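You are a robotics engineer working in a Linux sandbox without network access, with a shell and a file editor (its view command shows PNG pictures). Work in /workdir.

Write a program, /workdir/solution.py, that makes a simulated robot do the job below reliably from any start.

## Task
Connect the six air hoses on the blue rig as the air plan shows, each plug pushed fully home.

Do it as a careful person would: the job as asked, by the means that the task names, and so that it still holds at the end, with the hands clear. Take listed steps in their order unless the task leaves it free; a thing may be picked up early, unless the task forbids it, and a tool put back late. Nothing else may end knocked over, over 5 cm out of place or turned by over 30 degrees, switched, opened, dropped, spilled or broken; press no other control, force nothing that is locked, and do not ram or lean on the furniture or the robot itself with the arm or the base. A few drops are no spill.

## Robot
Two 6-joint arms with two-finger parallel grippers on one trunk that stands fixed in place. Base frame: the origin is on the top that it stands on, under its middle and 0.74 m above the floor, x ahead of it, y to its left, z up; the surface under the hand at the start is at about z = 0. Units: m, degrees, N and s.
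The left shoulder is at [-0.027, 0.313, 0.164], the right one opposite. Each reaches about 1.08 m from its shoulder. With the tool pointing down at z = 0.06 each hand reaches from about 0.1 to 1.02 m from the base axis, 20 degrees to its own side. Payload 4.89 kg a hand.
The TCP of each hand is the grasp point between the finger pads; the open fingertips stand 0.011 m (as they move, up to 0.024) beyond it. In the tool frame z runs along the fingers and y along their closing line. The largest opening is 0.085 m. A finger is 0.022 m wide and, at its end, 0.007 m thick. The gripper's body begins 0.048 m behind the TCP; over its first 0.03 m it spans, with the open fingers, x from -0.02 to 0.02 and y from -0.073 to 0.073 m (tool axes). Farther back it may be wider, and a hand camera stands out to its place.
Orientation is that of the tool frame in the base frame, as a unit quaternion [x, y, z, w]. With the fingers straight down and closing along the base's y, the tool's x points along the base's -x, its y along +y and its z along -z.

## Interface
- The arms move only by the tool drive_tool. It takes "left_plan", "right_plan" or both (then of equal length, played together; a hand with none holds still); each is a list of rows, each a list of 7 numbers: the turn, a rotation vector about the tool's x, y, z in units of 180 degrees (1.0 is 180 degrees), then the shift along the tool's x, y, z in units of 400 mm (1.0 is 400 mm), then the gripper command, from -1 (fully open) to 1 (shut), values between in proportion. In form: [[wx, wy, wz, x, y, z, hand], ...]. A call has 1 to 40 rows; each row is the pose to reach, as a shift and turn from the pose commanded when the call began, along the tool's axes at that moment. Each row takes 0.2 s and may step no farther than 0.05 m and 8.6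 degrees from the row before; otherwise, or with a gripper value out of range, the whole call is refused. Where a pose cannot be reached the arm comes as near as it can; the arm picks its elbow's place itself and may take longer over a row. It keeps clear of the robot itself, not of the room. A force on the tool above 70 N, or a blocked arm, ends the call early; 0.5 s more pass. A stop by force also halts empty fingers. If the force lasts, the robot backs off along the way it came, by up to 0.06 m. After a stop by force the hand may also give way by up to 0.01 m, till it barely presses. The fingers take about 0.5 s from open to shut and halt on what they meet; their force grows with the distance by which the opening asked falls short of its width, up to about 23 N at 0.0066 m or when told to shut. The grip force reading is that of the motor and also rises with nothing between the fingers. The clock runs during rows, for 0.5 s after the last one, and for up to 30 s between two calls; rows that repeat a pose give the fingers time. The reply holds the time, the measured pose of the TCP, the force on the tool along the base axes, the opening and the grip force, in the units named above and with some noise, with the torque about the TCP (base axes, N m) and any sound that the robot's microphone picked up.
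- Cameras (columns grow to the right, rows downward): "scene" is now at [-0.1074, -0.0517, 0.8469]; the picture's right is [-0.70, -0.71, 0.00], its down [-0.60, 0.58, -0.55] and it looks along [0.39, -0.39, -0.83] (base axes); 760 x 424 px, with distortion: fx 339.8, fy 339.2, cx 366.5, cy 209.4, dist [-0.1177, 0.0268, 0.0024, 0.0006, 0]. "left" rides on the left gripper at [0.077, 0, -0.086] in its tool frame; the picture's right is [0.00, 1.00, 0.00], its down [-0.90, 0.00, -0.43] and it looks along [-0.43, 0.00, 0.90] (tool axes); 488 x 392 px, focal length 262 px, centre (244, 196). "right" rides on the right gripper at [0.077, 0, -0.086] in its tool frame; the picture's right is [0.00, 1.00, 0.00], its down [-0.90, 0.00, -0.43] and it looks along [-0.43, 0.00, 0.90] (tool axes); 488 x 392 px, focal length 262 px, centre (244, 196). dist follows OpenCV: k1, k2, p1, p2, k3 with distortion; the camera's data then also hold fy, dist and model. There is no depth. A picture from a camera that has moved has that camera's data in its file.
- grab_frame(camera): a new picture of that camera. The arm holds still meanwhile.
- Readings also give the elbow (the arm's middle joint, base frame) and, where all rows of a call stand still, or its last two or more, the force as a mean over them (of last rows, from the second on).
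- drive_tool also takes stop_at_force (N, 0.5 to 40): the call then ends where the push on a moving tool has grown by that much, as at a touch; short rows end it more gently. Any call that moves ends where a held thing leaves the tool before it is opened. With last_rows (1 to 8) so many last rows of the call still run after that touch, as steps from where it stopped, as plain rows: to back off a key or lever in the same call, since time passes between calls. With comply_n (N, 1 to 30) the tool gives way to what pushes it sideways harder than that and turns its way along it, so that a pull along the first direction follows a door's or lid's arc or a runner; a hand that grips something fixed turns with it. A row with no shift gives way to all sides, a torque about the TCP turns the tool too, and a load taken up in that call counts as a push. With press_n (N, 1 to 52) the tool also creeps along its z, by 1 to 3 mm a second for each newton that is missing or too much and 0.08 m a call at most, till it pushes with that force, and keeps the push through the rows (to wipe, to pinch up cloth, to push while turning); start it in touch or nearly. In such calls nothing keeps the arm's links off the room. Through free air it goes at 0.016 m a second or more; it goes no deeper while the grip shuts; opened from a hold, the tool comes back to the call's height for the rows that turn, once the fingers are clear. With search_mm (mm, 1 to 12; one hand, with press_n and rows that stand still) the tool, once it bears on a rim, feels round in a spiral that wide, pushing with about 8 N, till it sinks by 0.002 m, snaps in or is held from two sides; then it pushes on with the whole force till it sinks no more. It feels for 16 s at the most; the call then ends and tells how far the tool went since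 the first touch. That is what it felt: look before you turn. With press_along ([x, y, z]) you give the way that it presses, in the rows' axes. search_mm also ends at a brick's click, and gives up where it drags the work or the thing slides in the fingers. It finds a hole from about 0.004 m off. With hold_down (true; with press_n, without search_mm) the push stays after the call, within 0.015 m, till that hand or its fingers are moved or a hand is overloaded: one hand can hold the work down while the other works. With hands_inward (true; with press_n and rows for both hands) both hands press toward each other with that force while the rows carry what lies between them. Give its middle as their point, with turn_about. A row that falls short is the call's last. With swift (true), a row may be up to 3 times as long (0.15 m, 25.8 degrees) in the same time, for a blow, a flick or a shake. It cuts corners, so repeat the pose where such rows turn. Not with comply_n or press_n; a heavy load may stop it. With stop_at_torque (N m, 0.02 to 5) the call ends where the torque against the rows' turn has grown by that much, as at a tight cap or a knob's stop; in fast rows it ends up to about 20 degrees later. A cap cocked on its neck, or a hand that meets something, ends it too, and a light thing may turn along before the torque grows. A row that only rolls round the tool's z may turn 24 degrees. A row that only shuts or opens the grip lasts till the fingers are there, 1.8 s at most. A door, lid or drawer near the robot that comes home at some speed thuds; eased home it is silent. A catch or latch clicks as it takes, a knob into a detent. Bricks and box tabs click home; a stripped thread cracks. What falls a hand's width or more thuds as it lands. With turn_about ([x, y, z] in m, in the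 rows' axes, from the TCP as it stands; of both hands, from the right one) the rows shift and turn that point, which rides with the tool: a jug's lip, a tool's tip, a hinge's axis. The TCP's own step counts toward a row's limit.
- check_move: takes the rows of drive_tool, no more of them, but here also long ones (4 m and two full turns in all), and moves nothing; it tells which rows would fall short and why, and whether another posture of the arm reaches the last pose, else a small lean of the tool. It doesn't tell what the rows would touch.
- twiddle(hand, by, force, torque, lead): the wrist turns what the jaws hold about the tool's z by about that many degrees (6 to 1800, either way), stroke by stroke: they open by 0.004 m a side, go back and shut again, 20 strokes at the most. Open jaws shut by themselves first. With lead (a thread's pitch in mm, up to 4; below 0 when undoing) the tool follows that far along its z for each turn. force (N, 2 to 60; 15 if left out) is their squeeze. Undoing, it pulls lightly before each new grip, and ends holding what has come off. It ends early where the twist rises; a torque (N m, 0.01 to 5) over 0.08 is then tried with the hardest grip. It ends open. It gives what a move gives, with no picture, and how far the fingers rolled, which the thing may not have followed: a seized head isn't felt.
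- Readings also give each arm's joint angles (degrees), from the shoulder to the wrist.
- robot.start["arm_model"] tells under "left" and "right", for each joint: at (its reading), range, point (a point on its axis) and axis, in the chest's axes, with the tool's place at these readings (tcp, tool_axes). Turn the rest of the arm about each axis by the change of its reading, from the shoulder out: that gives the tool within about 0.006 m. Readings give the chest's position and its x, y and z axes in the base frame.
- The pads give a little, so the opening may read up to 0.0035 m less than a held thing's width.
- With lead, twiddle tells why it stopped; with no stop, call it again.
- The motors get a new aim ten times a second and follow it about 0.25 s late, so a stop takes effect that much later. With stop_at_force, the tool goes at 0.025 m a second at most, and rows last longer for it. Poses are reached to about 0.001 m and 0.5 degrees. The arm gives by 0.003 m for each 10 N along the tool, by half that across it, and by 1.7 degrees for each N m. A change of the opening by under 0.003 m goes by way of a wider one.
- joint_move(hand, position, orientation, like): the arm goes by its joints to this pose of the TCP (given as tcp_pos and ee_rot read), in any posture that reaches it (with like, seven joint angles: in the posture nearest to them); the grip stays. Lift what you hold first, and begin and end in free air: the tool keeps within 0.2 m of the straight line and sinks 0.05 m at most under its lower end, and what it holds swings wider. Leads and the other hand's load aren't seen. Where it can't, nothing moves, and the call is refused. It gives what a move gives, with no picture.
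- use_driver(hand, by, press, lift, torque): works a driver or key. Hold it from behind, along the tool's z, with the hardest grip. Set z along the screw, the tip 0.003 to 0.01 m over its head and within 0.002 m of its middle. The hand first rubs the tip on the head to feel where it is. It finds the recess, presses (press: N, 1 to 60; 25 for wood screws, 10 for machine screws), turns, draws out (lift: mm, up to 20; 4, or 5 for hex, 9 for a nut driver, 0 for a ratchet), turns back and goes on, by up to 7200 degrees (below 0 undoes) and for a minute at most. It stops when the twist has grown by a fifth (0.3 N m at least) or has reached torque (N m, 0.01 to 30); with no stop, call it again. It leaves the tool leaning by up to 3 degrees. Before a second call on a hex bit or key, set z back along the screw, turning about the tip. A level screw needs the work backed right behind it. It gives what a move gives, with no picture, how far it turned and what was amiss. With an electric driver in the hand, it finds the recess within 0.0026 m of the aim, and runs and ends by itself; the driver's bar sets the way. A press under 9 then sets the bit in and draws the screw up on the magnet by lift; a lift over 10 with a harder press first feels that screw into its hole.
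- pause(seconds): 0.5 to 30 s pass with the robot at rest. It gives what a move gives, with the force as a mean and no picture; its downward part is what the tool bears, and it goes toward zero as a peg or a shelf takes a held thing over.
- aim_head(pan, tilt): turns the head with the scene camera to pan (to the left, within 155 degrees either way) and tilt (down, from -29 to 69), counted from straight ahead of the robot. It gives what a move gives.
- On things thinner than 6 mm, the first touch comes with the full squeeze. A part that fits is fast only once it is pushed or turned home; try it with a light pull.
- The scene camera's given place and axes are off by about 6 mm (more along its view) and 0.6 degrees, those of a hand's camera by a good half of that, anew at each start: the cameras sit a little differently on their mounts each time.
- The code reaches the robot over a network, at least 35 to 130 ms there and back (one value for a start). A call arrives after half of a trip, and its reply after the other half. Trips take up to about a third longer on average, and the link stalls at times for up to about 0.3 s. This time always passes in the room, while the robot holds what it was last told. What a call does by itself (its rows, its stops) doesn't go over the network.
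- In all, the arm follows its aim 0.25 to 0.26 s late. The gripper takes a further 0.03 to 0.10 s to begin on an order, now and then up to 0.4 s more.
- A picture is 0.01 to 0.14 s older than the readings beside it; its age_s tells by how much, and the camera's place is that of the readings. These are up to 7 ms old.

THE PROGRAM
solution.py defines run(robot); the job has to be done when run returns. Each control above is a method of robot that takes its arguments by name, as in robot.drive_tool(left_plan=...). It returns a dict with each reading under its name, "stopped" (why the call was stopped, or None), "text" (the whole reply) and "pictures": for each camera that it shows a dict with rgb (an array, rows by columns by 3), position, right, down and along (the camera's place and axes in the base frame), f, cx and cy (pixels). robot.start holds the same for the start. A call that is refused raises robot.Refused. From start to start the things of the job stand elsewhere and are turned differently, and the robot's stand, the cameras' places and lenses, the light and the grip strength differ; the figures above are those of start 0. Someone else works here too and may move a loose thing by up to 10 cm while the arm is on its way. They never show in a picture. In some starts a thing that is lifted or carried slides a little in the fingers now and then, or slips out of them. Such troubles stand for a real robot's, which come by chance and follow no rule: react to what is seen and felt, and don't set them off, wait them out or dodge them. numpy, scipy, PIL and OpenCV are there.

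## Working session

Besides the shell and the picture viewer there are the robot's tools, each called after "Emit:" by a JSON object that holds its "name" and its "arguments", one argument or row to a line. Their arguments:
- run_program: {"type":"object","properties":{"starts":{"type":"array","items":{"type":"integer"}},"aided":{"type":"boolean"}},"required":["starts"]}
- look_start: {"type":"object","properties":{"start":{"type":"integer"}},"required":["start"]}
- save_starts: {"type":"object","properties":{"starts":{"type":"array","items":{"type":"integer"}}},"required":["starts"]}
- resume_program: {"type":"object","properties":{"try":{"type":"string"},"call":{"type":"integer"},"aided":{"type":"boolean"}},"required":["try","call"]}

Start 0 reads:
time: 0.0
left_tcp_pos: [0.4669, -0.0857, 0.3719]
left_ee_rot: [0.0, 1.0, 0.0, 0.0]
left_contact_force: [-0.5, 0.1, 0.1]
left_wrist_torque: [0.02, 0.03, 0.01]
left_finger_gap: 0.0852
left_gripper_force: 0.0
left_joint angles: [39.3, 20.2, 0.0, 62.3, 82.5, 90.0, 39.2]
left_elbow: [0.1693, 0.3229, 0.5616]
right_tcp_pos: [0.351, -0.8876, 0.2951]
right_ee_rot: [0.0, 1.0, 0.0, 0.0]
right_contact_force: [-0.1, 0.9, 0.5]
right_wrist_torque: [-0.01, 0.01, 0.0]
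right_finger_gap: 0.085
right_gripper_force: 0.1
right_joint angles: [-72.2, 6.1, 0.0, 91.2, 97.3, 90.0, -72.2]
right_elbow: [0.0822, -0.4633, 0.5889]
chest position: [0.0002, 0.0001, 0.1638]
chest axes: [[1.0, 0.0, 0.0], [0.0, 1.0, 0.0], [0.0, 0.0, 1.0]]
head pan, tilt: [-44.5, 56.5]
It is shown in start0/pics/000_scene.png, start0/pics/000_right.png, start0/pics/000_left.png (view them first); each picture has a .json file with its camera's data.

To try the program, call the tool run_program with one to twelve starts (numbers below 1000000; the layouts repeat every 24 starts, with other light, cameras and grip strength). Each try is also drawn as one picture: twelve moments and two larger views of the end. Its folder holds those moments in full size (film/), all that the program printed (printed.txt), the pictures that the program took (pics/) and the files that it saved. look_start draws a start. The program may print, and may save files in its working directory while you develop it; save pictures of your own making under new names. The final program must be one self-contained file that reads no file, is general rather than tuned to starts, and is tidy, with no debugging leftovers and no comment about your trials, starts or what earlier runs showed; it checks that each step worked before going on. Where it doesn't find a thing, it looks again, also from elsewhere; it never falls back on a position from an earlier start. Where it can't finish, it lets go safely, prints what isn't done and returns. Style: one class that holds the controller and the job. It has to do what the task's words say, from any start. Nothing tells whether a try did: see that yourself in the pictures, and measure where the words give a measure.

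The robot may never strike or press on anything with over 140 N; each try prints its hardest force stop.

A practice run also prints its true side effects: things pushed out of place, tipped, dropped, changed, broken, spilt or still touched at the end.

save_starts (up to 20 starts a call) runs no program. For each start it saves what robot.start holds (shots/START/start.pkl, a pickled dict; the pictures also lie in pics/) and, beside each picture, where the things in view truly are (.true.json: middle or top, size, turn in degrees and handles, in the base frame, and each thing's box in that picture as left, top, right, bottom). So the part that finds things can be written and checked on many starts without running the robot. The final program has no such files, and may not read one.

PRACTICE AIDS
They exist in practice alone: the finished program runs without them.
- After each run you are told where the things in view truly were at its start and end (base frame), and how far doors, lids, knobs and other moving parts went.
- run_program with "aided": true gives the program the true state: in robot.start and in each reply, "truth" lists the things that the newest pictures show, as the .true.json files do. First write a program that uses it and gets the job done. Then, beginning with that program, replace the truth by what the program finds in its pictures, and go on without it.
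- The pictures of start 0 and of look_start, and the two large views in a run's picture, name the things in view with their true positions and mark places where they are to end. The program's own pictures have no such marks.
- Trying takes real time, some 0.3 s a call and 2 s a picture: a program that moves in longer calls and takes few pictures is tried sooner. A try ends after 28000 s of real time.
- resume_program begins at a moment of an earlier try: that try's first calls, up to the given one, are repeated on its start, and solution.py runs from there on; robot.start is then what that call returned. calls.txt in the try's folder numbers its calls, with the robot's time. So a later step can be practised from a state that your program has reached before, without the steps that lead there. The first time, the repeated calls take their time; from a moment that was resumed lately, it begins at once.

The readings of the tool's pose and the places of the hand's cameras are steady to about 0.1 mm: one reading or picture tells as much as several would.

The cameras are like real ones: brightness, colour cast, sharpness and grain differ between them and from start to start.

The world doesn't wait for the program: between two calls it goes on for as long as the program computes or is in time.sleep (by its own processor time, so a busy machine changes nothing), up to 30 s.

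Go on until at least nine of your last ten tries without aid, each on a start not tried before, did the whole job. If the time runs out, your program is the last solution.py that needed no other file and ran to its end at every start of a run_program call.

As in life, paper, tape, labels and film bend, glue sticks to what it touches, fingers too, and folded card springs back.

```bash
cd /workdir; ls -laR . | head -50; cat start0/pics/*.json; nproc; free -g; python3 -c "import cv2, scipy, numpy; print(cv2.__version__, scipy.__version__, numpy.__version__)"
```

```text
.:
total 16
drwxr-xr-x  4 agent agent 4096 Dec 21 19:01 .
drwxr-xr-x 22 root  root  4096 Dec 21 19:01 ..
drwxr-xr-x  2 agent agent 4096 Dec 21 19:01 pics
drwxr-xr-x  3 agent agent 4096 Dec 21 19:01 start0

./pics:
total 8
drwxr-xr-x 2 agent agent 4096 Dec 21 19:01 .
drwxr-xr-x 4 agent agent 4096 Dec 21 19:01 ..

./start0:
total 12
drwxr-xr-x 3 agent agent 4096 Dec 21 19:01 .
drwxr-xr-x 4 agent agent 4096 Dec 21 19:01 ..
drwxr-xr-x 2 agent agent 4096 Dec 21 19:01 pics

./start0/pics:
total 872
drwxr-xr-x 2 agent agent   4096 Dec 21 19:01 .
drwxr-xr-x 3 agent agent   4096 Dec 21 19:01 ..
-rw-r--r-- 1 agent agent    197 Jan  1  1970 000_left.json
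-rw-r--r-- 1 agent agent 210213 Jan  1  1970 000_left.png
-rw-r--r-- 1 agent agent    193 Jan  1  1970 000_right.json
-rw-r--r-- 1 agent agent 251641 Jan  1  1970 000_right.png
-rw-r--r-- 1 agent agent    279 Jan  1  1970 000_scene.json
-rw-r--r-- 1 agent agent 402150 Jan  1  1970 000_scene.png
{"position": [0.3906, -0.0858, 0.4578], "right": [-0.001, 1.0, -0.0013], "down": [0.9029, 0.0015, 0.4299], "along": [0.4299, -0.0007, -0.9029], "f": 261.9, "cx": 244.0, "cy": 196.0, "age_s": 0.036}{"position": [0.2741, -0.8868, 0.3814], "right": [-0.0013, 1.0, -0.0015], "down": [0.9028, 0.0018, 0.43], "along": [0.43, -0.0008, -0.9028], "f": 261.9, "cx": 244.0, "cy": 196.0, "age_s": 0.05}{"position": [-0.1074, -0.0517, 0.8469], "right": [-0.7004, -0.7138, 0.0], "down": [-0.5951, 0.5839, -0.5522], "along": [0.3941, -0.3868, -0.8337], "f": 339.8, "cx": 366.5, "cy": 209.4, "fy": 339.2, "dist": [-0.1177, 0.0268, 0.0024, 0.0006, 0], "model": "radial", "age_s": 0.035}2
               total        used        free      shared  buff/cache   available
Mem:               3           0           3           0           0           3
Swap:              0           0           0
4.12.0 1.16.1 2.3.5
```

View /workdir/start0/pics/000_scene.png

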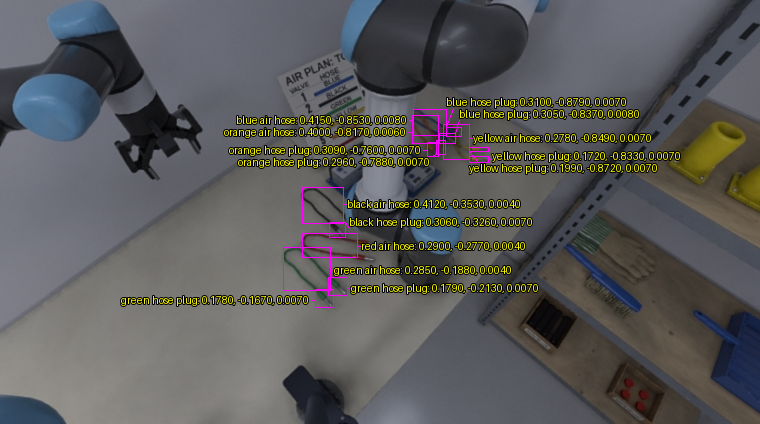

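View /workdir/start0/pics/000_right.png

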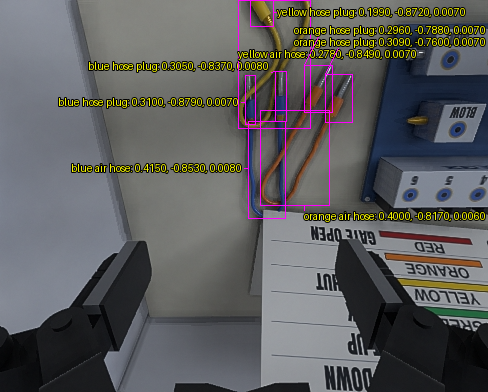

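View /workdir/start0/pics/000_left.png

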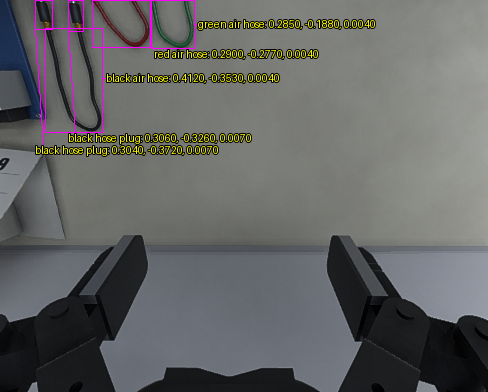

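Emit:
{"name": "save_starts", "arguments": {
  "starts": [0,1,2,3,4,5,6,7,8,9,10,11]
}}

```text
shots/0: start.pkl, pics/000_scene.true.json, pics/000_right.true.json, pics/000_left.true.json
shots/1: start.pkl, pics/000_scene.true.json, pics/000_right.true.json, pics/000_left.true.json
shots/2: start.pkl, pics/000_scene.true.json, pics/000_right.true.json, pics/000_left.true.json
shots/3: start.pkl, pics/000_scene.true.json, pics/000_right.true.json, pics/000_left.true.json
shots/4: start.pkl, pics/000_scene.true.json, pics/000_right.true.json, pics/000_left.true.json
shots/5: start.pkl, pics/000_scene.true.json, pics/000_right.true.json, pics/000_left.true.json
shots/6: start.pkl, pics/000_scene.true.json, pics/000_right.true.json, pics/000_left.true.json
shots/7: start.pkl, pics/000_scene.true.json, pics/000_right.true.json, pics/000_left.true.json
shots/8: start.pkl, pics/000_scene.true.json, pics/000_right.true.json, pics/000_left.true.json
shots/9: start.pkl, pics/000_scene.true.json, pics/000_right.true.json, pics/000_left.true.json
shots/10: start.pkl, pics/000_scene.true.json, pics/000_right.true.json, pics/000_left.true.json
shots/11: start.pkl, pics/000_scene.true.json, pics/000_right.true.json, pics/000_left.true.json
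```

Emit:
{"name": "look_start", "arguments": {
  "start": 1
}}

```text
time: 0.0
left_tcp_pos: [0.3867, -0.0387, 0.3315]
left_ee_rot: [0.0, 1.0, 0.0, 0.0]
left_contact_force: [-0.7, -0.1, 0.1]
left_wrist_torque: [-0.05, 0.0, 0.0]
left_finger_gap: 0.0851
left_gripper_force: 0.0
left_joint angles: [40.8, 7.5, 0.0, 84.3, 91.7, 90.0, 40.8]
left_elbow: [0.0973, 0.3791, 0.5855]
right_tcp_pos: [0.305, -0.7771, 0.2891]
right_ee_rot: [0.0, 1.0, 0.0, 0.0]
right_contact_force: [-0.2, -0.6, 0.1]
right_wrist_torque: [0.0, -0.01, 0.0]
right_finger_gap: 0.0853
right_gripper_force: 0.0
right_joint angles: [-73.6, -10.4, 0.0, 107.8, 97.4, 90.0, -73.6]
right_elbow: [0.0463, -0.3436, 0.583]
chest position: [-0.0001, -0.0, 0.1639]
chest axes: [[1.0, 0.0004, 0.0], [-0.0004, 1.0, 0.0], [0.0, 0.0, 1.0]]
head pan, tilt: [-35.8, 62.3]
pictures: runs/002_start1/pics/000_scene.png, runs/002_start1/pics/000_right.png, runs/002_start1/pics/000_left.png
```

```bash
cd /workdir; cat shots/0/pics/000_scene.true.json; echo; cat shots/0/pics/000_right.true.json; echo; python3 -c "
import pickle
d=pickle.load(open('shots/0/start.pkl','rb'))
for k,v in d.items():
    if k=='pictures':
        for c,p in v.items(): print(c,{a:(b.shape if a=='rgb' else b) for a,b in p.items()})
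    else: print(k,repr(v))
"; ls shots/0/pics; pip list 2>/dev/null; fc-list | head -30
```

```text
{"time_s": 0.0, "things": [{"name": "blue air hose", "centre": [0.415, -0.853, 0.008], "corners": [[0.334, -0.836, 0.007], [0.339, -0.878, 0.007], [0.479, -0.864, 0.015], [0.477, -0.831, 0.01]], "top_z": 0.015, "box": [413, 109, 446, 135]}, {"name": "blue hose plug", "centre": [0.305, -0.837, 0.008], "size": [0.014, 0.014, 0.062], "yaw": -88.0, "tilt": 92, "foot_top_z": [-0.001, 0.016], "box": [439, 133, 455, 143]}, {"name": "blue hose plug", "centre": [0.31, -0.879, 0.007], "size": [0.014, 0.014, 0.062], "yaw": -88.0, "tilt": 90, "foot_top_z": [-0.001, 0.015], "box": [446, 127, 461, 136]}, {"name": "black air hose", "centre": [0.412, -0.353, 0.004], "corners": [[0.335, -0.327, 0.007], [0.333, -0.373, 0.007], [0.472, -0.371, 0.003], [0.479, -0.337, 0.003]], "top_z": 0.007, "box": [302, 187, 343, 223]}, {"name": "black hose plug", "centre": [0.306, -0.326, 0.007], "size": [0.014, 0.014, 0.062], "yaw": -92.0, "tilt": 90, "foot_top_z": [0.0, 0.014], "box": [329, 222, 345, 237]}, {"name": "black hose plug", "centre": [0.304, -0.372, 0.007], "size": [0.014, 0.014, 0.062], "yaw": -92.0, "tilt": 90, "foot_top_z": [0.0, 0.014]}, {"name": "green air hose", "centre": [0.285, -0.188, 0.004], "corners": [[0.207, -0.167, 0.007], [0.208, -0.213, 0.007], [0.346, -0.203, 0.003], [0.352, -0.169, 0.003]], "top_z": 0.007, "box": [283, 247, 330, 290]}, {"name": "green hose plug", "centre": [0.178, -0.167, 0.007], "size": [0.014, 0.014, 0.062], "yaw": -89.0, "tilt": 90, "foot_top_z": [0.0, 0.014], "box": [315, 289, 333, 307]}, {"name": "green hose plug", "centre": [0.179, -0.213, 0.007], "size": [0.014, 0.014, 0.062], "yaw": -89.0, "tilt": 90, "foot_top_z": [0.0, 0.014], "box": [328, 277, 347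, 295]}, {"name": "yellow air hose", "centre": [0.278, -0.849, 0.007], "corners": [[0.196, -0.817, 0.007], [0.335, -0.889, 0.017], [0.341, -0.863, 0.009], [0.202, -0.813, 0.007]], "top_z": 0.018, "box": [443, 124, 469, 159]}, {"name": "yellow hose plug", "centre": [0.172, -0.833, 0.007], "size": [0.014, 0.014, 0.062], "yaw": -56.0, "tilt": 90, "foot_top_z": [0.0, 0.014], "box": [469, 156, 488, 162]}, {"name": "yellow hose plug", "centre": [0.199, -0.872, 0.007], "size": [0.014, 0.014, 0.062], "yaw": -54.0, "tilt": 90, "foot_top_z": [0.0, 0.014], "box": [469, 147, 488, 151]}, {"name": "orange air hose", "centre": [0.4, -0.817, 0.006], "corners": [[0.322, -0.801, 0.009], [0.451, -0.858, 0.006], [0.466, -0.828, 0.003], [0.336, -0.77, 0.007]], "top_z": 0.01, "box": [412, 115, 438, 143]}, {"name": "orange hose plug", "centre": [0.309, -0.76, 0.007], "size": [0.014, 0.014, 0.062], "yaw": -110.0, "tilt": 90, "foot_top_z": [-0.001, 0.015], "box": [427, 142, 438, 156]}, {"name": "orange hose plug", "centre": [0.296, -0.788, 0.007], "size": [0.014, 0.014, 0.062], "yaw": -117.0, "tilt": 86, "foot_top_z": [-0.003, 0.017], "box": [436, 140, 445, 154]}, {"name": "red air hose", "centre": [0.29, -0.277, 0.004], "corners": [[0.212, -0.301, 0.007], [0.237, -0.339, 0.007], [0.354, -0.256, 0.003], [0.333, -0.227, 0.003]], "top_z": 0.007, "box": [302, 233, 357, 257]}]}
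{"time_s": 0.0, "things": [{"name": "blue air hose", "centre": [0.415, -0.853, 0.008], "corners": [[0.334, -0.836, 0.007], [0.339, -0.878, 0.007], [0.479, -0.864, 0.015], [0.477, -0.831, 0.01]], "top_z": 0.015, "box": [248, 121, 285, 218]}, {"name": "blue hose plug", "centre": [0.305, -0.837, 0.008], "size": [0.014, 0.014, 0.062], "yaw": -88.0, "tilt": 92, "foot_top_z": [-0.001, 0.016], "box": [275, 71, 286, 121]}, {"name": "blue hose plug", "centre": [0.31, -0.879, 0.007], "size": [0.014, 0.014, 0.062], "yaw": -88.0, "tilt": 90, "foot_top_z": [-0.001, 0.015], "box": [245, 75, 255, 124]}, {"name": "black air hose", "centre": [0.412, -0.353, 0.004], "corners": [[0.335, -0.327, 0.007], [0.333, -0.373, 0.007], [0.472, -0.371, 0.003], [0.479, -0.337, 0.003]], "top_z": 0.007}, {"name": "black hose plug", "centre": [0.306, -0.326, 0.007], "size": [0.014, 0.014, 0.062], "yaw": -92.0, "tilt": 90, "foot_top_z": [0.0, 0.014]}, {"name": "black hose plug", "centre": [0.304, -0.372, 0.007], "size": [0.014, 0.014, 0.062], "yaw": -92.0, "tilt": 90, "foot_top_z": [0.0, 0.014]}, {"name": "green air hose", "centre": [0.285, -0.188, 0.004], "corners": [[0.207, -0.167, 0.007], [0.208, -0.213, 0.007], [0.346, -0.203, 0.003], [0.352, -0.169, 0.003]], "top_z": 0.007}, {"name": "green hose plug", "centre": [0.178, -0.167, 0.007], "size": [0.014, 0.014, 0.062], "yaw": -89.0, "tilt": 90, "foot_top_z": [0.0, 0.014]}, {"name": "green hose plug", "centre": [0.179, -0.213, 0.007], "size": [0.014, 0.014, 0.062], "yaw": -89.0, "tilt": 90, "foot_top_z": [0.0, 0.014]}, {"name": "yellow air hose", "centre": [0.278, -0.849, 0.007], "corners": [[0.196, -0.817, 0.007], [0.335, -0.889, 0.017], [0.341, -0.863, 0.009], [0.202, -0.813, 0.007]], "top_z": 0.018, "box": [238, 0, 310, 128]}, {"name": "yellow hose plug",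 "centre": [0.172, -0.833, 0.007], "size": [0.014, 0.014, 0.062], "yaw": -56.0, "tilt": 90, "foot_top_z": [0.0, 0.014]}, {"name": "yellow hose plug", "centre": [0.199, -0.872, 0.007], "size": [0.014, 0.014, 0.062], "yaw": -54.0, "tilt": 90, "foot_top_z": [0.0, 0.014], "box": [250, 0, 273, 26]}, {"name": "orange air hose", "centre": [0.4, -0.817, 0.006], "corners": [[0.322, -0.801, 0.009], [0.451, -0.858, 0.006], [0.466, -0.828, 0.003], [0.336, -0.77, 0.007]], "top_z": 0.01, "box": [260, 110, 329, 205]}, {"name": "orange hose plug", "centre": [0.309, -0.76, 0.007], "size": [0.014, 0.014, 0.062], "yaw": -110.0, "tilt": 90, "foot_top_z": [-0.001, 0.015], "box": [325, 74, 352, 122]}, {"name": "orange hose plug", "centre": [0.296, -0.788, 0.007], "size": [0.014, 0.014, 0.062], "yaw": -117.0, "tilt": 86, "foot_top_z": [-0.003, 0.017], "box": [304, 65, 332, 112]}, {"name": "red air hose", "centre": [0.29, -0.277, 0.004], "corners": [[0.212, -0.301, 0.007], [0.237, -0.339, 0.007], [0.354, -0.256, 0.003], [0.333, -0.227, 0.003]], "top_z": 0.007}]}
stopped None
text 'time: 0.0\nleft_tcp_pos: [0.4669, -0.0857, 0.3719]\nleft_ee_rot: [0.0, 1.0, 0.0, 0.0]\nleft_contact_force: [-0.5, 0.1, 0.1]\nleft_wrist_torque: [0.02, 0.03, 0.01]\nleft_finger_gap: 0.0852\nleft_gripper_force: 0.0\nleft_joint angles: [39.3, 20.2, 0.0, 62.3, 82.5, 90.0, 39.2]\nleft_elbow: [0.1693, 0.3229, 0.5616]\nright_tcp_pos: [0.351, -0.8876, 0.2951]\nright_ee_rot: [0.0, 1.0, 0.0, 0.0]\nright_contact_force: [-0.1, 0.9, 0.5]\nright_wrist_torque: [-0.01, 0.01, 0.0]\nright_finger_gap: 0.085\nright_gripper_force: 0.1\nright_joint angles: [-72.2, 6.1, 0.0, 91.2, 97.3, 90.0, -72.2]\nright_elbow: [0.0822, -0.4633, 0.5889]\nchest position: [0.0002, 0.0001, 0.1638]\nchest axes: [[1.0, 0.0, 0.0], [0.0, 1.0, 0.0], [0.0, 0.0, 1.0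]]\nhead pan, tilt: [-44.5, 56.5]'
time 0.0
left_tcp_pos [0.4669, -0.0857, 0.3719]
left_ee_rot [0.0, 1.0, 0.0, 0.0]
left_contact_force [-0.5, 0.1, 0.1]
left_wrist_torque [0.02, 0.03, 0.01]
left_finger_gap 0.0852
left_gripper_force 0.0
left_joint angles [39.3, 20.2, 0.0, 62.3, 82.5, 90.0, 39.2]
left_elbow [0.1693, 0.3229, 0.5616]
right_tcp_pos [0.351, -0.8876, 0.2951]
right_ee_rot [0.0, 1.0, 0.0, 0.0]
right_contact_force [-0.1, 0.9, 0.5]
right_wrist_torque [-0.01, 0.01, 0.0]
right_finger_gap 0.085
right_gripper_force 0.1
right_joint angles [-72.2, 6.1, 0.0, 91.2, 97.3, 90.0, -72.2]
right_elbow [0.0822, -0.4633, 0.5889]
chest position [0.0002, 0.0001, 0.1638]
chest axes [[1.0, 0.0, 0.0], [0.0, 1.0, 0.0], [0.0, 0.0, 1.0]]
head pan, tilt [-44.5, 56.5]
scene {'position': array([-0.1074, -0.0517,  0.8469]), 'right': array([-0.7004, -0.7138,  0.    ]), 'down': array([-0.5951,  0.5839, -0.5522]), 'along': array([ 0.3941, -0.3868, -0.8337]), 'f': 339.8, 'cx': 366.5, 'cy': 209.4, 'fy': 339.2, 'dist': array([-0.1177,  0.0268,  0.0024,  0.0006,  0.    ]), 'model': 'radial', 'age_s': 0.035, 'rgb': (424, 760, 3)}
right {'position': array([ 0.2741, -0.8868,  0.3814]), 'right': array([-0.0013,  1.    , -0.0015]), 'down': array([0.9028, 0.0018, 0.43  ]), 'along': array([ 4.300e-01, -8.000e-04, -9.028e-01]), 'f': 261.9, 'cx': 244.0, 'cy': 196.0, 'age_s': 0.05, 'rgb': (392, 488, 3)}
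left {'position': array([ 0.3906, -0.0858,  0.4578]), 'right': array([-0.001 ,  1.    , -0.0013]), 'down': array([0.9029, 0.0015, 0.4299]), 'along': array([ 4.299e-01, -7.000e-04, -9.029e-01]), 'f': 261.9, 'cx': 244.0, 'cy': 196.0, 'age_s': 0.036, 'rgb': (392, 488, 3)}
arm_model {'left': {'at': [39.25, 20.16, 0.0, 62.32, 82.48, 90.0, 39.25], 'range': [[-170.0, 170.0], [-95.0, 112.0], [0.0, 0.0], [2.0, 164.0], [-66.0, 273.0], [-170.0, 170.0], [-175.0, 175.0]], 'point': [[0.06, 0.42, 0.0], [-0.0273, 0.3131, 0.0], [-0.0273, 0.3131, 0.0], [0.169, 0.3219, 0.399], [0.4699, 0.076, 0.4503], [0.3896, -0.0223, 0.4503], [0.467, -0.0856, 0.3503]], 'axis': [[0.0, 0.0, -1.0], [0.6327, 0.7744, 0.0], [0.0, 0.0, 0.0], [0.6327, 0.7744, 0.0], [-0.6327, -0.7744, 0.0], [0.7744, -0.6327, -0.0001], [0.0001, 0.0, 1.0]], 'slides': [False, False, False, False, False, False, False], 'tcp': [0.467, -0.0856, 0.2082], 'tool_axes': [[-1.0, 0.0001, 0.0001], [0.0001, 1.0, 0.0], [-0.0001, 0.0, -1.0]]}, 'right': {'at': [-72.19, 6.11, 0.0, 91.15, 97.27, 90.0, -72.19], 'range': [[-170.0, 170.0], [-95.0, 112.0], [0.0, 0.0], [2.0, 164.0], [-66.0, 273.0], [-170.0, 170.0], [-175.0, 175.0]], 'point': [[0.06, -0.42, 0.0], [0.1914, -0.3778, 0.0], [0.1914, -0.3778, 0.0], [0.0805, -0.461, 0.4226], [0.1994, -0.8312, 0.373], [0.3203, -0.7923, 0.373], [0.3509, -0.8876, 0.273]], 'axis': [[0.0, 0.0, 1.0], [0.9521, 0.3058, 0.0], [0.0, 0.0, 0.0], [0.9521, 0.3058, 0.0], [-0.9521, -0.3058, 0.0], [-0.3058, 0.9521, 0.0], [0.0001, 0.0, -1.0]], 'slides': [False, False, False, False, False, False, False], 'tcp': [0.3509, -0.8876, 0.131], 'tool_axes': [[-1.0, 0.0, -0.0001], [0.0, 1.0, 0.0], [0.0001, 0.0, -1.0]]}}
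000_left.json
000_left.png
000_left.true.json
000_right.json
000_right.png
000_right.true.json
000_scene.json
000_scene.png
000_scene.true.jsonbash: fc-list: command not found
```

```bash
cd /workdir; mkdir -p tmp; python3 -c "
import pickle, numpy as np, cv2
ims=[]
for s in range(12):
    d=pickle.load(open(f'shots/{s}/start.pkl','rb'))
    im=d['pictures']['scene']['rgb'][:,:,::-1].copy()
    cv2.putText(im,str(s),(10,30),0,1,(0,255,255),2)
    ims.append(im)
for k in range(2):
    cv2.imwrite(f'tmp/m{k}.png',np.vstack([np.hstack(ims[k*6+i*2:k*6+i*2+2]) for i in range(3)]))
"
```

```text
(no output)
```

View /workdir/tmp/m0.png

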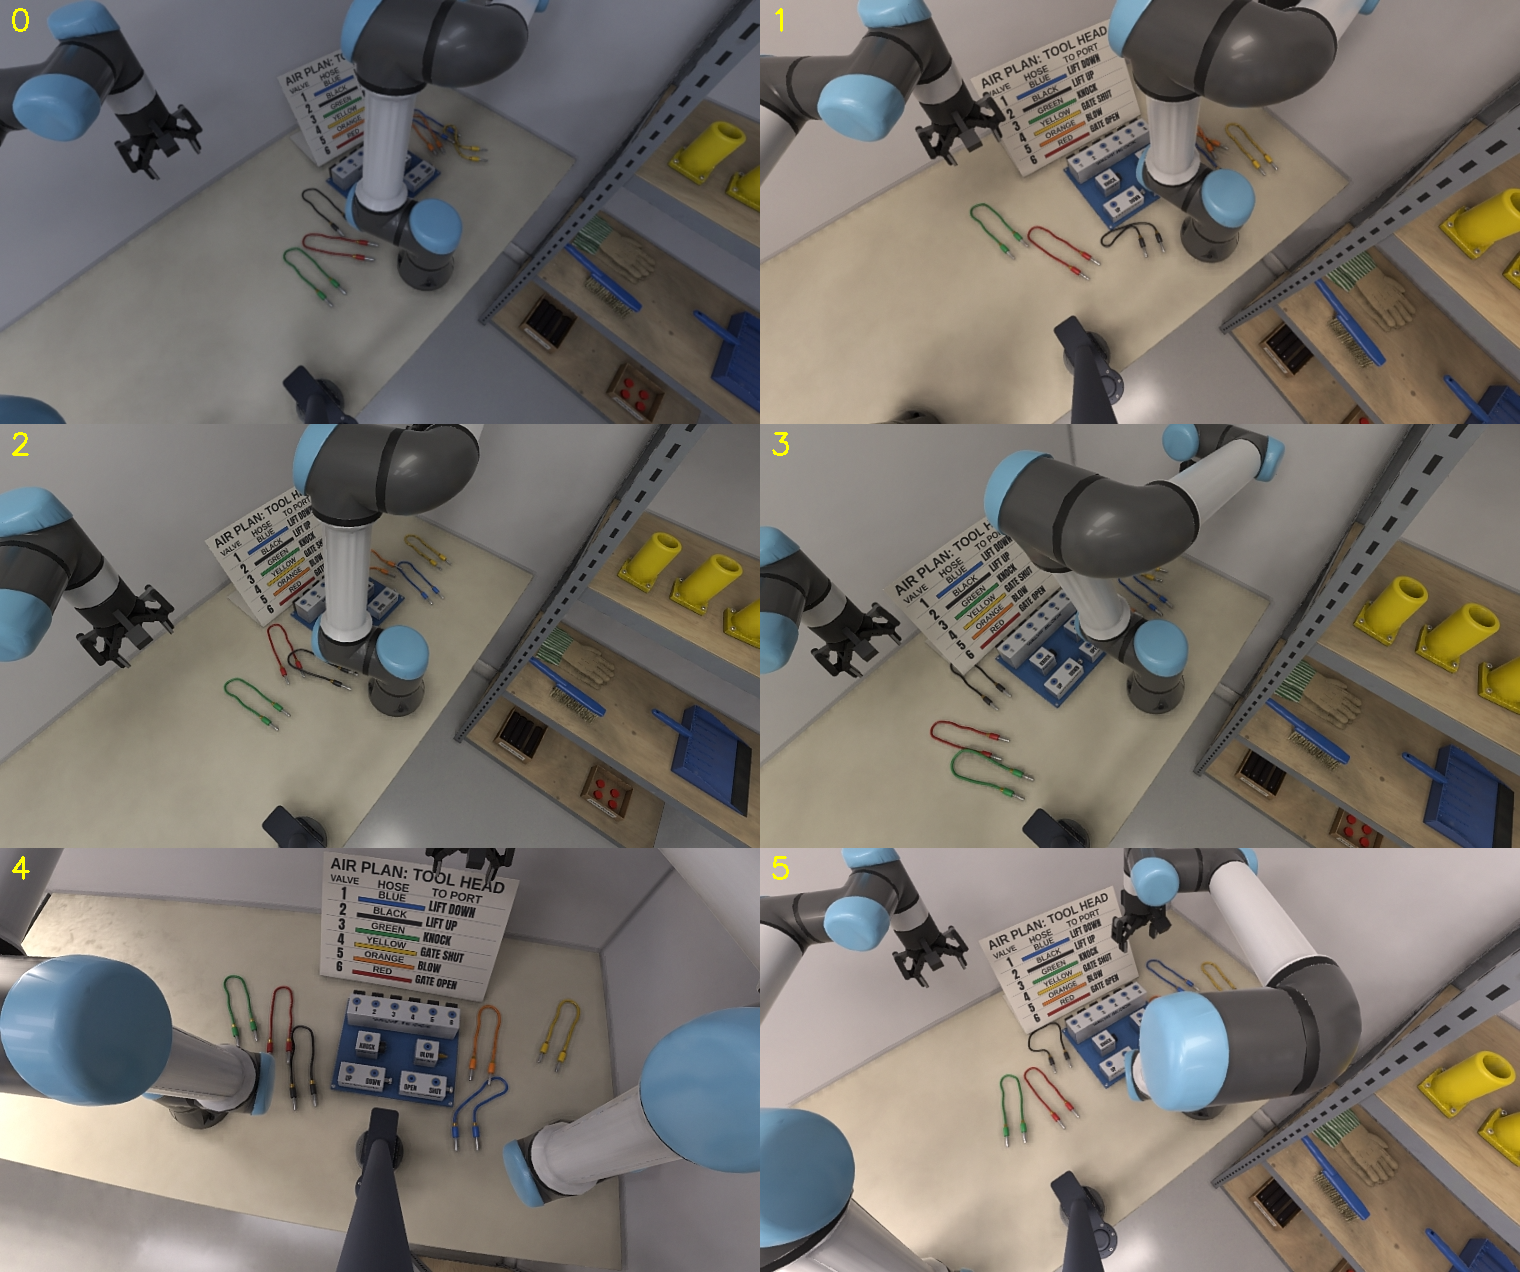

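View /workdir/tmp/m1.png

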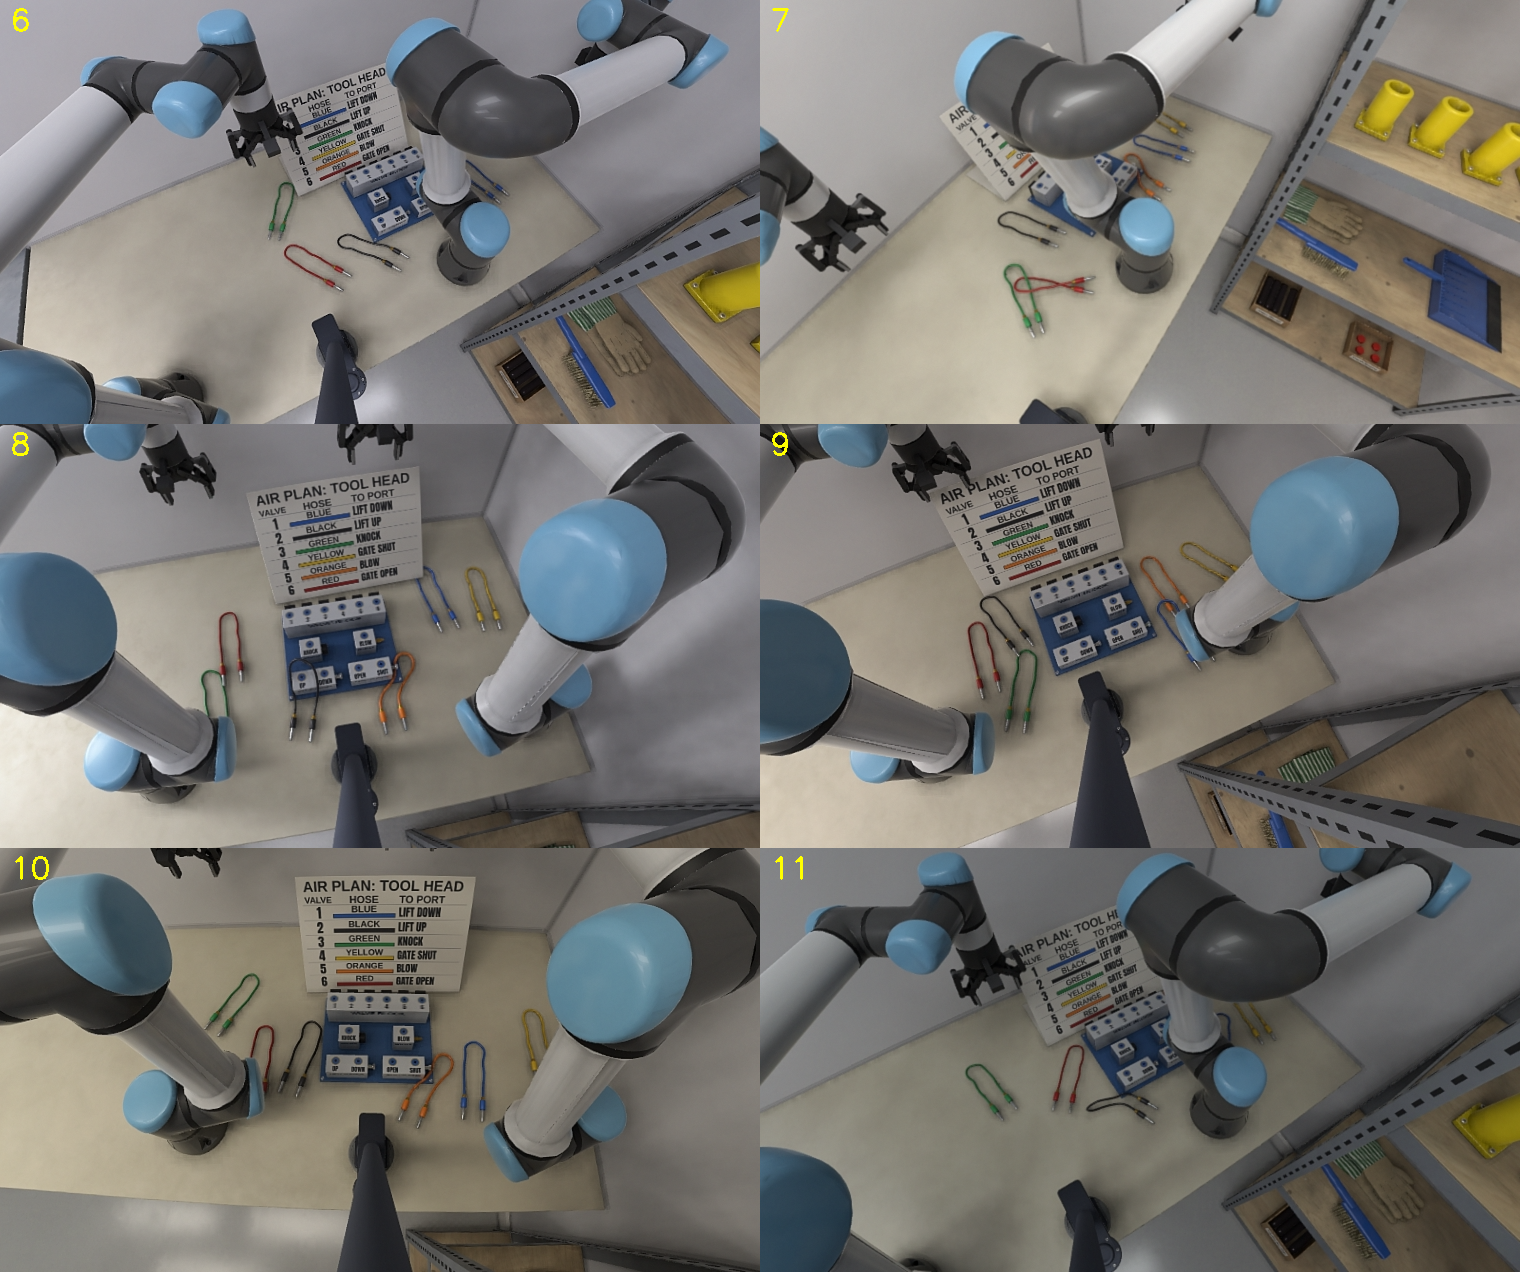

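Emit:
{"name": "save_starts", "arguments": {
  "starts": [12,13,14,15,16,17,18,19,20,21,22,23]
}}

```text
shots/12: start.pkl, pics/000_scene.true.json, pics/000_right.true.json, pics/000_left.true.json
shots/13: start.pkl, pics/000_scene.true.json, pics/000_right.true.json, pics/000_left.true.json
shots/14: start.pkl, pics/000_scene.true.json, pics/000_right.true.json, pics/000_left.true.json
shots/15: start.pkl, pics/000_scene.true.json, pics/000_right.true.json, pics/000_left.true.json
shots/16: start.pkl, pics/000_scene.true.json, pics/000_right.true.json, pics/000_left.true.json
shots/17: start.pkl, pics/000_scene.true.json, pics/000_right.true.json, pics/000_left.true.json
shots/18: start.pkl, pics/000_scene.true.json, pics/000_right.true.json, pics/000_left.true.json
shots/19: start.pkl, pics/000_scene.true.json, pics/000_right.true.json, pics/000_left.true.json
shots/20: start.pkl, pics/000_scene.true.json, pics/000_right.true.json, pics/000_left.true.json
shots/21: start.pkl, pics/000_scene.true.json, pics/000_right.true.json, pics/000_left.true.json
shots/22: start.pkl, pics/000_scene.true.json, pics/000_right.true.json, pics/000_left.true.json
shots/23: start.pkl, pics/000_scene.true.json, pics/000_right.true.json, pics/000_left.true.json
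```

```bash
cd /workdir; python3 -c "
import pickle, numpy as np, cv2
ims=[]
for s in range(12,24):
    d=pickle.load(open(f'shots/{s}/start.pkl','rb'))
    im=d['pictures']['scene']['rgb'][:,:,::-1].copy()
    cv2.putText(im,str(s),(10,30),0,1,(0,255,255),2)
    ims.append(im)
for k in range(2):
    cv2.imwrite(f'tmp/m{k}.png',np.vstack([np.hstack(ims[k*6+i*2:k*6+i*2+2]) for i in range(3)]))
import json
names=set()
for s in range(24):
    d=pickle.load(open(f'shots/{s}/start.pkl','rb'))
    print(s,d['left_tcp_pos'],d['right_tcp_pos'],d['head pan, tilt'],d['arm_model']['left']['point'][0],d['arm_model']['right']['point'][0], d['chest position'], d['right_joint angles'])
    for c in ['scene','left','right']:
        for t in json.load(open(f'shots/{s}/pics/000_{c}.true.json'))['things']:
            if t['name'] not in names and 'hose' not in t['name']: print(s,t)
            names.add(t['name'])
print(names)
"
```

```text
0 [0.4669, -0.0857, 0.3719] [0.351, -0.8876, 0.2951] [-44.5, 56.5] [0.06, 0.42, 0.0] [0.06, -0.42, 0.0] [0.0002, 0.0001, 0.1638] [-72.2, 6.1, 0.0, 91.2, 97.3, 90.0, -72.2]
1 [0.3867, -0.0387, 0.3315] [0.305, -0.7771, 0.2891] [-35.8, 62.3] [0.06, 0.42, 0.0] [0.06, -0.42, 0.0] [-0.0001, -0.0, 0.1639] [-73.6, -10.4, 0.0, 107.8, 97.4, 90.0, -73.6]
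2 [0.3831, -0.0631, 0.3549] [0.351, -0.8926, 0.3714] [-52.2, 56.1] [0.06, 0.42, 0.0] [0.06, -0.42, 0.0] [0.0001, 0.0002, 0.1639] [-72.4, 6.4, 0.0, 79.6, 86.0, 90.0, -72.4]
3 [0.4743, -0.0243, 0.2831] [0.2048, -0.7901, 0.2757] [-53.1, 57.1] [0.06, 0.42, 0.0] [0.06, -0.42, 0.0] [-0.0, 0.0001, 0.164] [-88.4, -15.6, 0.0, 113.7, 98.2, 90.0, -88.4]
4 [0.4689, 0.3079, 0.3735] [0.4681, -0.0779, 0.3415] [8.7, 69.4] [0.06, 0.42, 0.0] [0.06, -0.42, 0.0] [-0.0001, -0.0002, 0.164] [25.4, 3.1, 0.0, 87.6, 90.7, 90.0, 25.3]
5 [0.5605, -0.0163, 0.3054] [0.4057, -0.4577, 0.2722] [-36.7, 60.2] [0.06, 0.42, 0.0] [0.06, -0.42, 0.0] [-0.0, 0.0001, 0.164] [-28.9, -23.5, 0.0, 119.2, 95.8, 90.0, -28.9]
6 [0.3853, -0.0489, 0.3312] [0.2049, -0.7902, 0.3381] [-27.4, 59.8] [0.06, 0.42, 0.0] [0.06, -0.42, 0.0] [-0.0001, 0.0002, 0.1639] [-88.4, -16.1, 0.0, 104.9, 88.9, 90.0, -88.4]
7 [0.4729, -0.0433, 0.286] [0.1564, -0.7974, 0.3628] [-58.0, 55.0] [0.06, 0.42, 0.0] [0.06, -0.42, 0.0] [-0.0, 0.0, 0.164] [-95.8, -17.1, 0.0, 102.0, 84.9, 90.0, -95.8]
8 [0.5882, 0.2696, 0.296] [0.5431, -0.1416, 0.367] [-10.6, 63.3] [0.06, 0.42, 0.0] [0.06, -0.42, 0.0] [0.0001, 0.0002, 0.1639] [16.0, 6.7, 0.0, 79.9, 86.6, 90.0, 16.0]
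9 [0.5409, 0.1491, 0.2816] [0.4912, -0.2712, 0.3125] [-22.0, 70.1] [0.06, 0.42, 0.0] [0.06, -0.42, 0.0] [0.0001, 0.0002, 0.164] [2.0, -7.4, 0.0, 102.0, 94.5, 90.0, 2.0]
10 [0.5796, 0.4151, 0.2916] [0.5574, -0.0651, 0.3705] [1.6, 66.8] [0.06, 0.42, 0.0] [0.06, -0.42, 0.0] [0.0001, -0.0, 0.1639] [22.8, 14.4, 0.0, 70.2, 84.6, 90.0, 22.8]
11 [0.4714, -0.0541, 0.29] [0.2054, -0.7821, 0.3339] [-30.8, 59.2] [0.06, 0.42, 0.0] [0.06, -0.42, 0.0] [0.0001, 0.0, 0.1639] [-88.2, -17.2, 0.0, 106.3, 89.1, 90.0, -88.2]
12 [0.4937, 0.4331, 0.3409] [0.4708, -0.0608, 0.3091] [7.7, 71.6] [0.06, 0.42, 0.0] [0.06, -0.42, 0.0] [-0.0001, 0.0, 0.1641] [27.0, 5.2, 0.0, 90.1, 95.3, 90.0, 26.9]
12 {'name': 'air plan', 'centre': [0.448, 0.059, 0.133], 'size': [0.42, 0.193, 0.265], 'yaw': -89.0, 'tilt': 0, 'foot_top_z': [0.0, 0.266], 'box': [279, 5, 487, 148]}
13 [0.5034, 0.2477, 0.2968] [0.5162, -0.22, 0.2996] [2.9, 68.5] [0.06, 0.42, 0.0] [0.06, -0.42, 0.0] [-0.0003, 0.0002, 0.1641] [8.1, -1.3, 0.0, 98.2, 96.9, 90.0, 8.1]
14 [0.5609, -0.0058, 0.3155] [0.3502, -0.8987, 0.2998] [-22.1, 50.7] [0.06, 0.42, 0.0] [0.06, -0.42, 0.0] [-0.0001, -0.0001, 0.1641] [-72.7, 7.3, 0.0, 89.1, 96.4, 90.0, -72.7]
15 [0.4744, -0.0172, 0.275] [0.3391, -0.4992, 0.3395] [-23.2, 59.3] [0.06, 0.42, 0.0] [0.06, -0.42, 0.0] [-0.0001, 0.0, 0.1641] [-43.3, -32.9, 0.0, 114.0, 81.3, 90.0, -43.4]
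16 [0.445, 0.3417, 0.367] [0.5363, -0.1652, 0.3697] [0.5, 61.1] [0.06, 0.42, 0.0] [0.06, -0.42, 0.0] [0.0001, 0.0, 0.1641] [13.8, 4.3, 0.0, 82.2, 86.5, 90.0, 13.8]
17 [0.4675, -0.0826, 0.3699] [0.1618, -0.8018, 0.3218] [-35.6, 52.5] [0.06, 0.42, 0.0] [0.06, -0.42, 0.0] [-0.0001, 0.0, 0.1639] [-94.9, -16.4, 0.0, 107.5, 91.1, 90.0, -94.9]
18 [0.3831, -0.0635, 0.3283] [0.2046, -0.7939, 0.3575] [-31.5, 59.5] [0.06, 0.42, 0.0] [0.06, -0.42, 0.0] [-0.0001, -0.0, 0.164] [-88.4, -15.5, 0.0, 101.7, 86.2, 90.0, -88.4]
19 [0.3881, -0.0156, 0.3679] [0.2048, -0.7912, 0.3629] [-40.2, 62.6] [0.06, 0.42, 0.0] [0.06, -0.42, 0.0] [0.0, 0.0002, 0.1639] [-88.4, -15.8, 0.0, 101.1, 85.3, 90.0, -88.4]
20 [0.5362, 0.1654, 0.3077] [0.5113, -0.2308, 0.3204] [-17.3, 68.1] [0.06, 0.42, 0.0] [0.06, -0.42, 0.0] [0.0002, 0.0002, 0.164] [6.9, -2.7, 0.0, 96.5, 93.8, 90.0, 6.9]
21 [0.3833, -0.0627, 0.327] [0.2055, -0.7814, 0.3499] [-23.9, 62.4] [0.06, 0.42, 0.0] [0.06, -0.42, 0.0] [0.0001, -0.0001, 0.164] [-88.2, -17.2, 0.0, 104.0, 86.8, 90.0, -88.2]
22 [0.4677, -0.0824, 0.3493] [0.2054, -0.7871, 0.2855] [-38.9, 60.8] [0.06, 0.42, 0.0] [0.06, -0.42, 0.0] [0.0, 0.0001, 0.164] [-88.3, -16.1, 0.0, 112.7, 96.6, 90.0, -88.3]
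23 [0.5318, 0.1793, 0.3165] [0.2747, -0.5641, 0.3763] [-15.4, 68.6] [0.06, 0.42, 0.0] [0.06, -0.42, 0.0] [0.0001, 0.0001, 0.1641] [-65.1, -36.7, 0.0, 109.9, 73.2, 90.0, -65.1]
{'air plan', 'orange hose plug', 'black hose plug', 'red air hose', 'blue hose plug', 'yellow hose plug', 'yellow air hose', 'green air hose', 'black air hose', 'blue air hose', 'red hose plug', 'orange air hose', 'green hose plug'}
```

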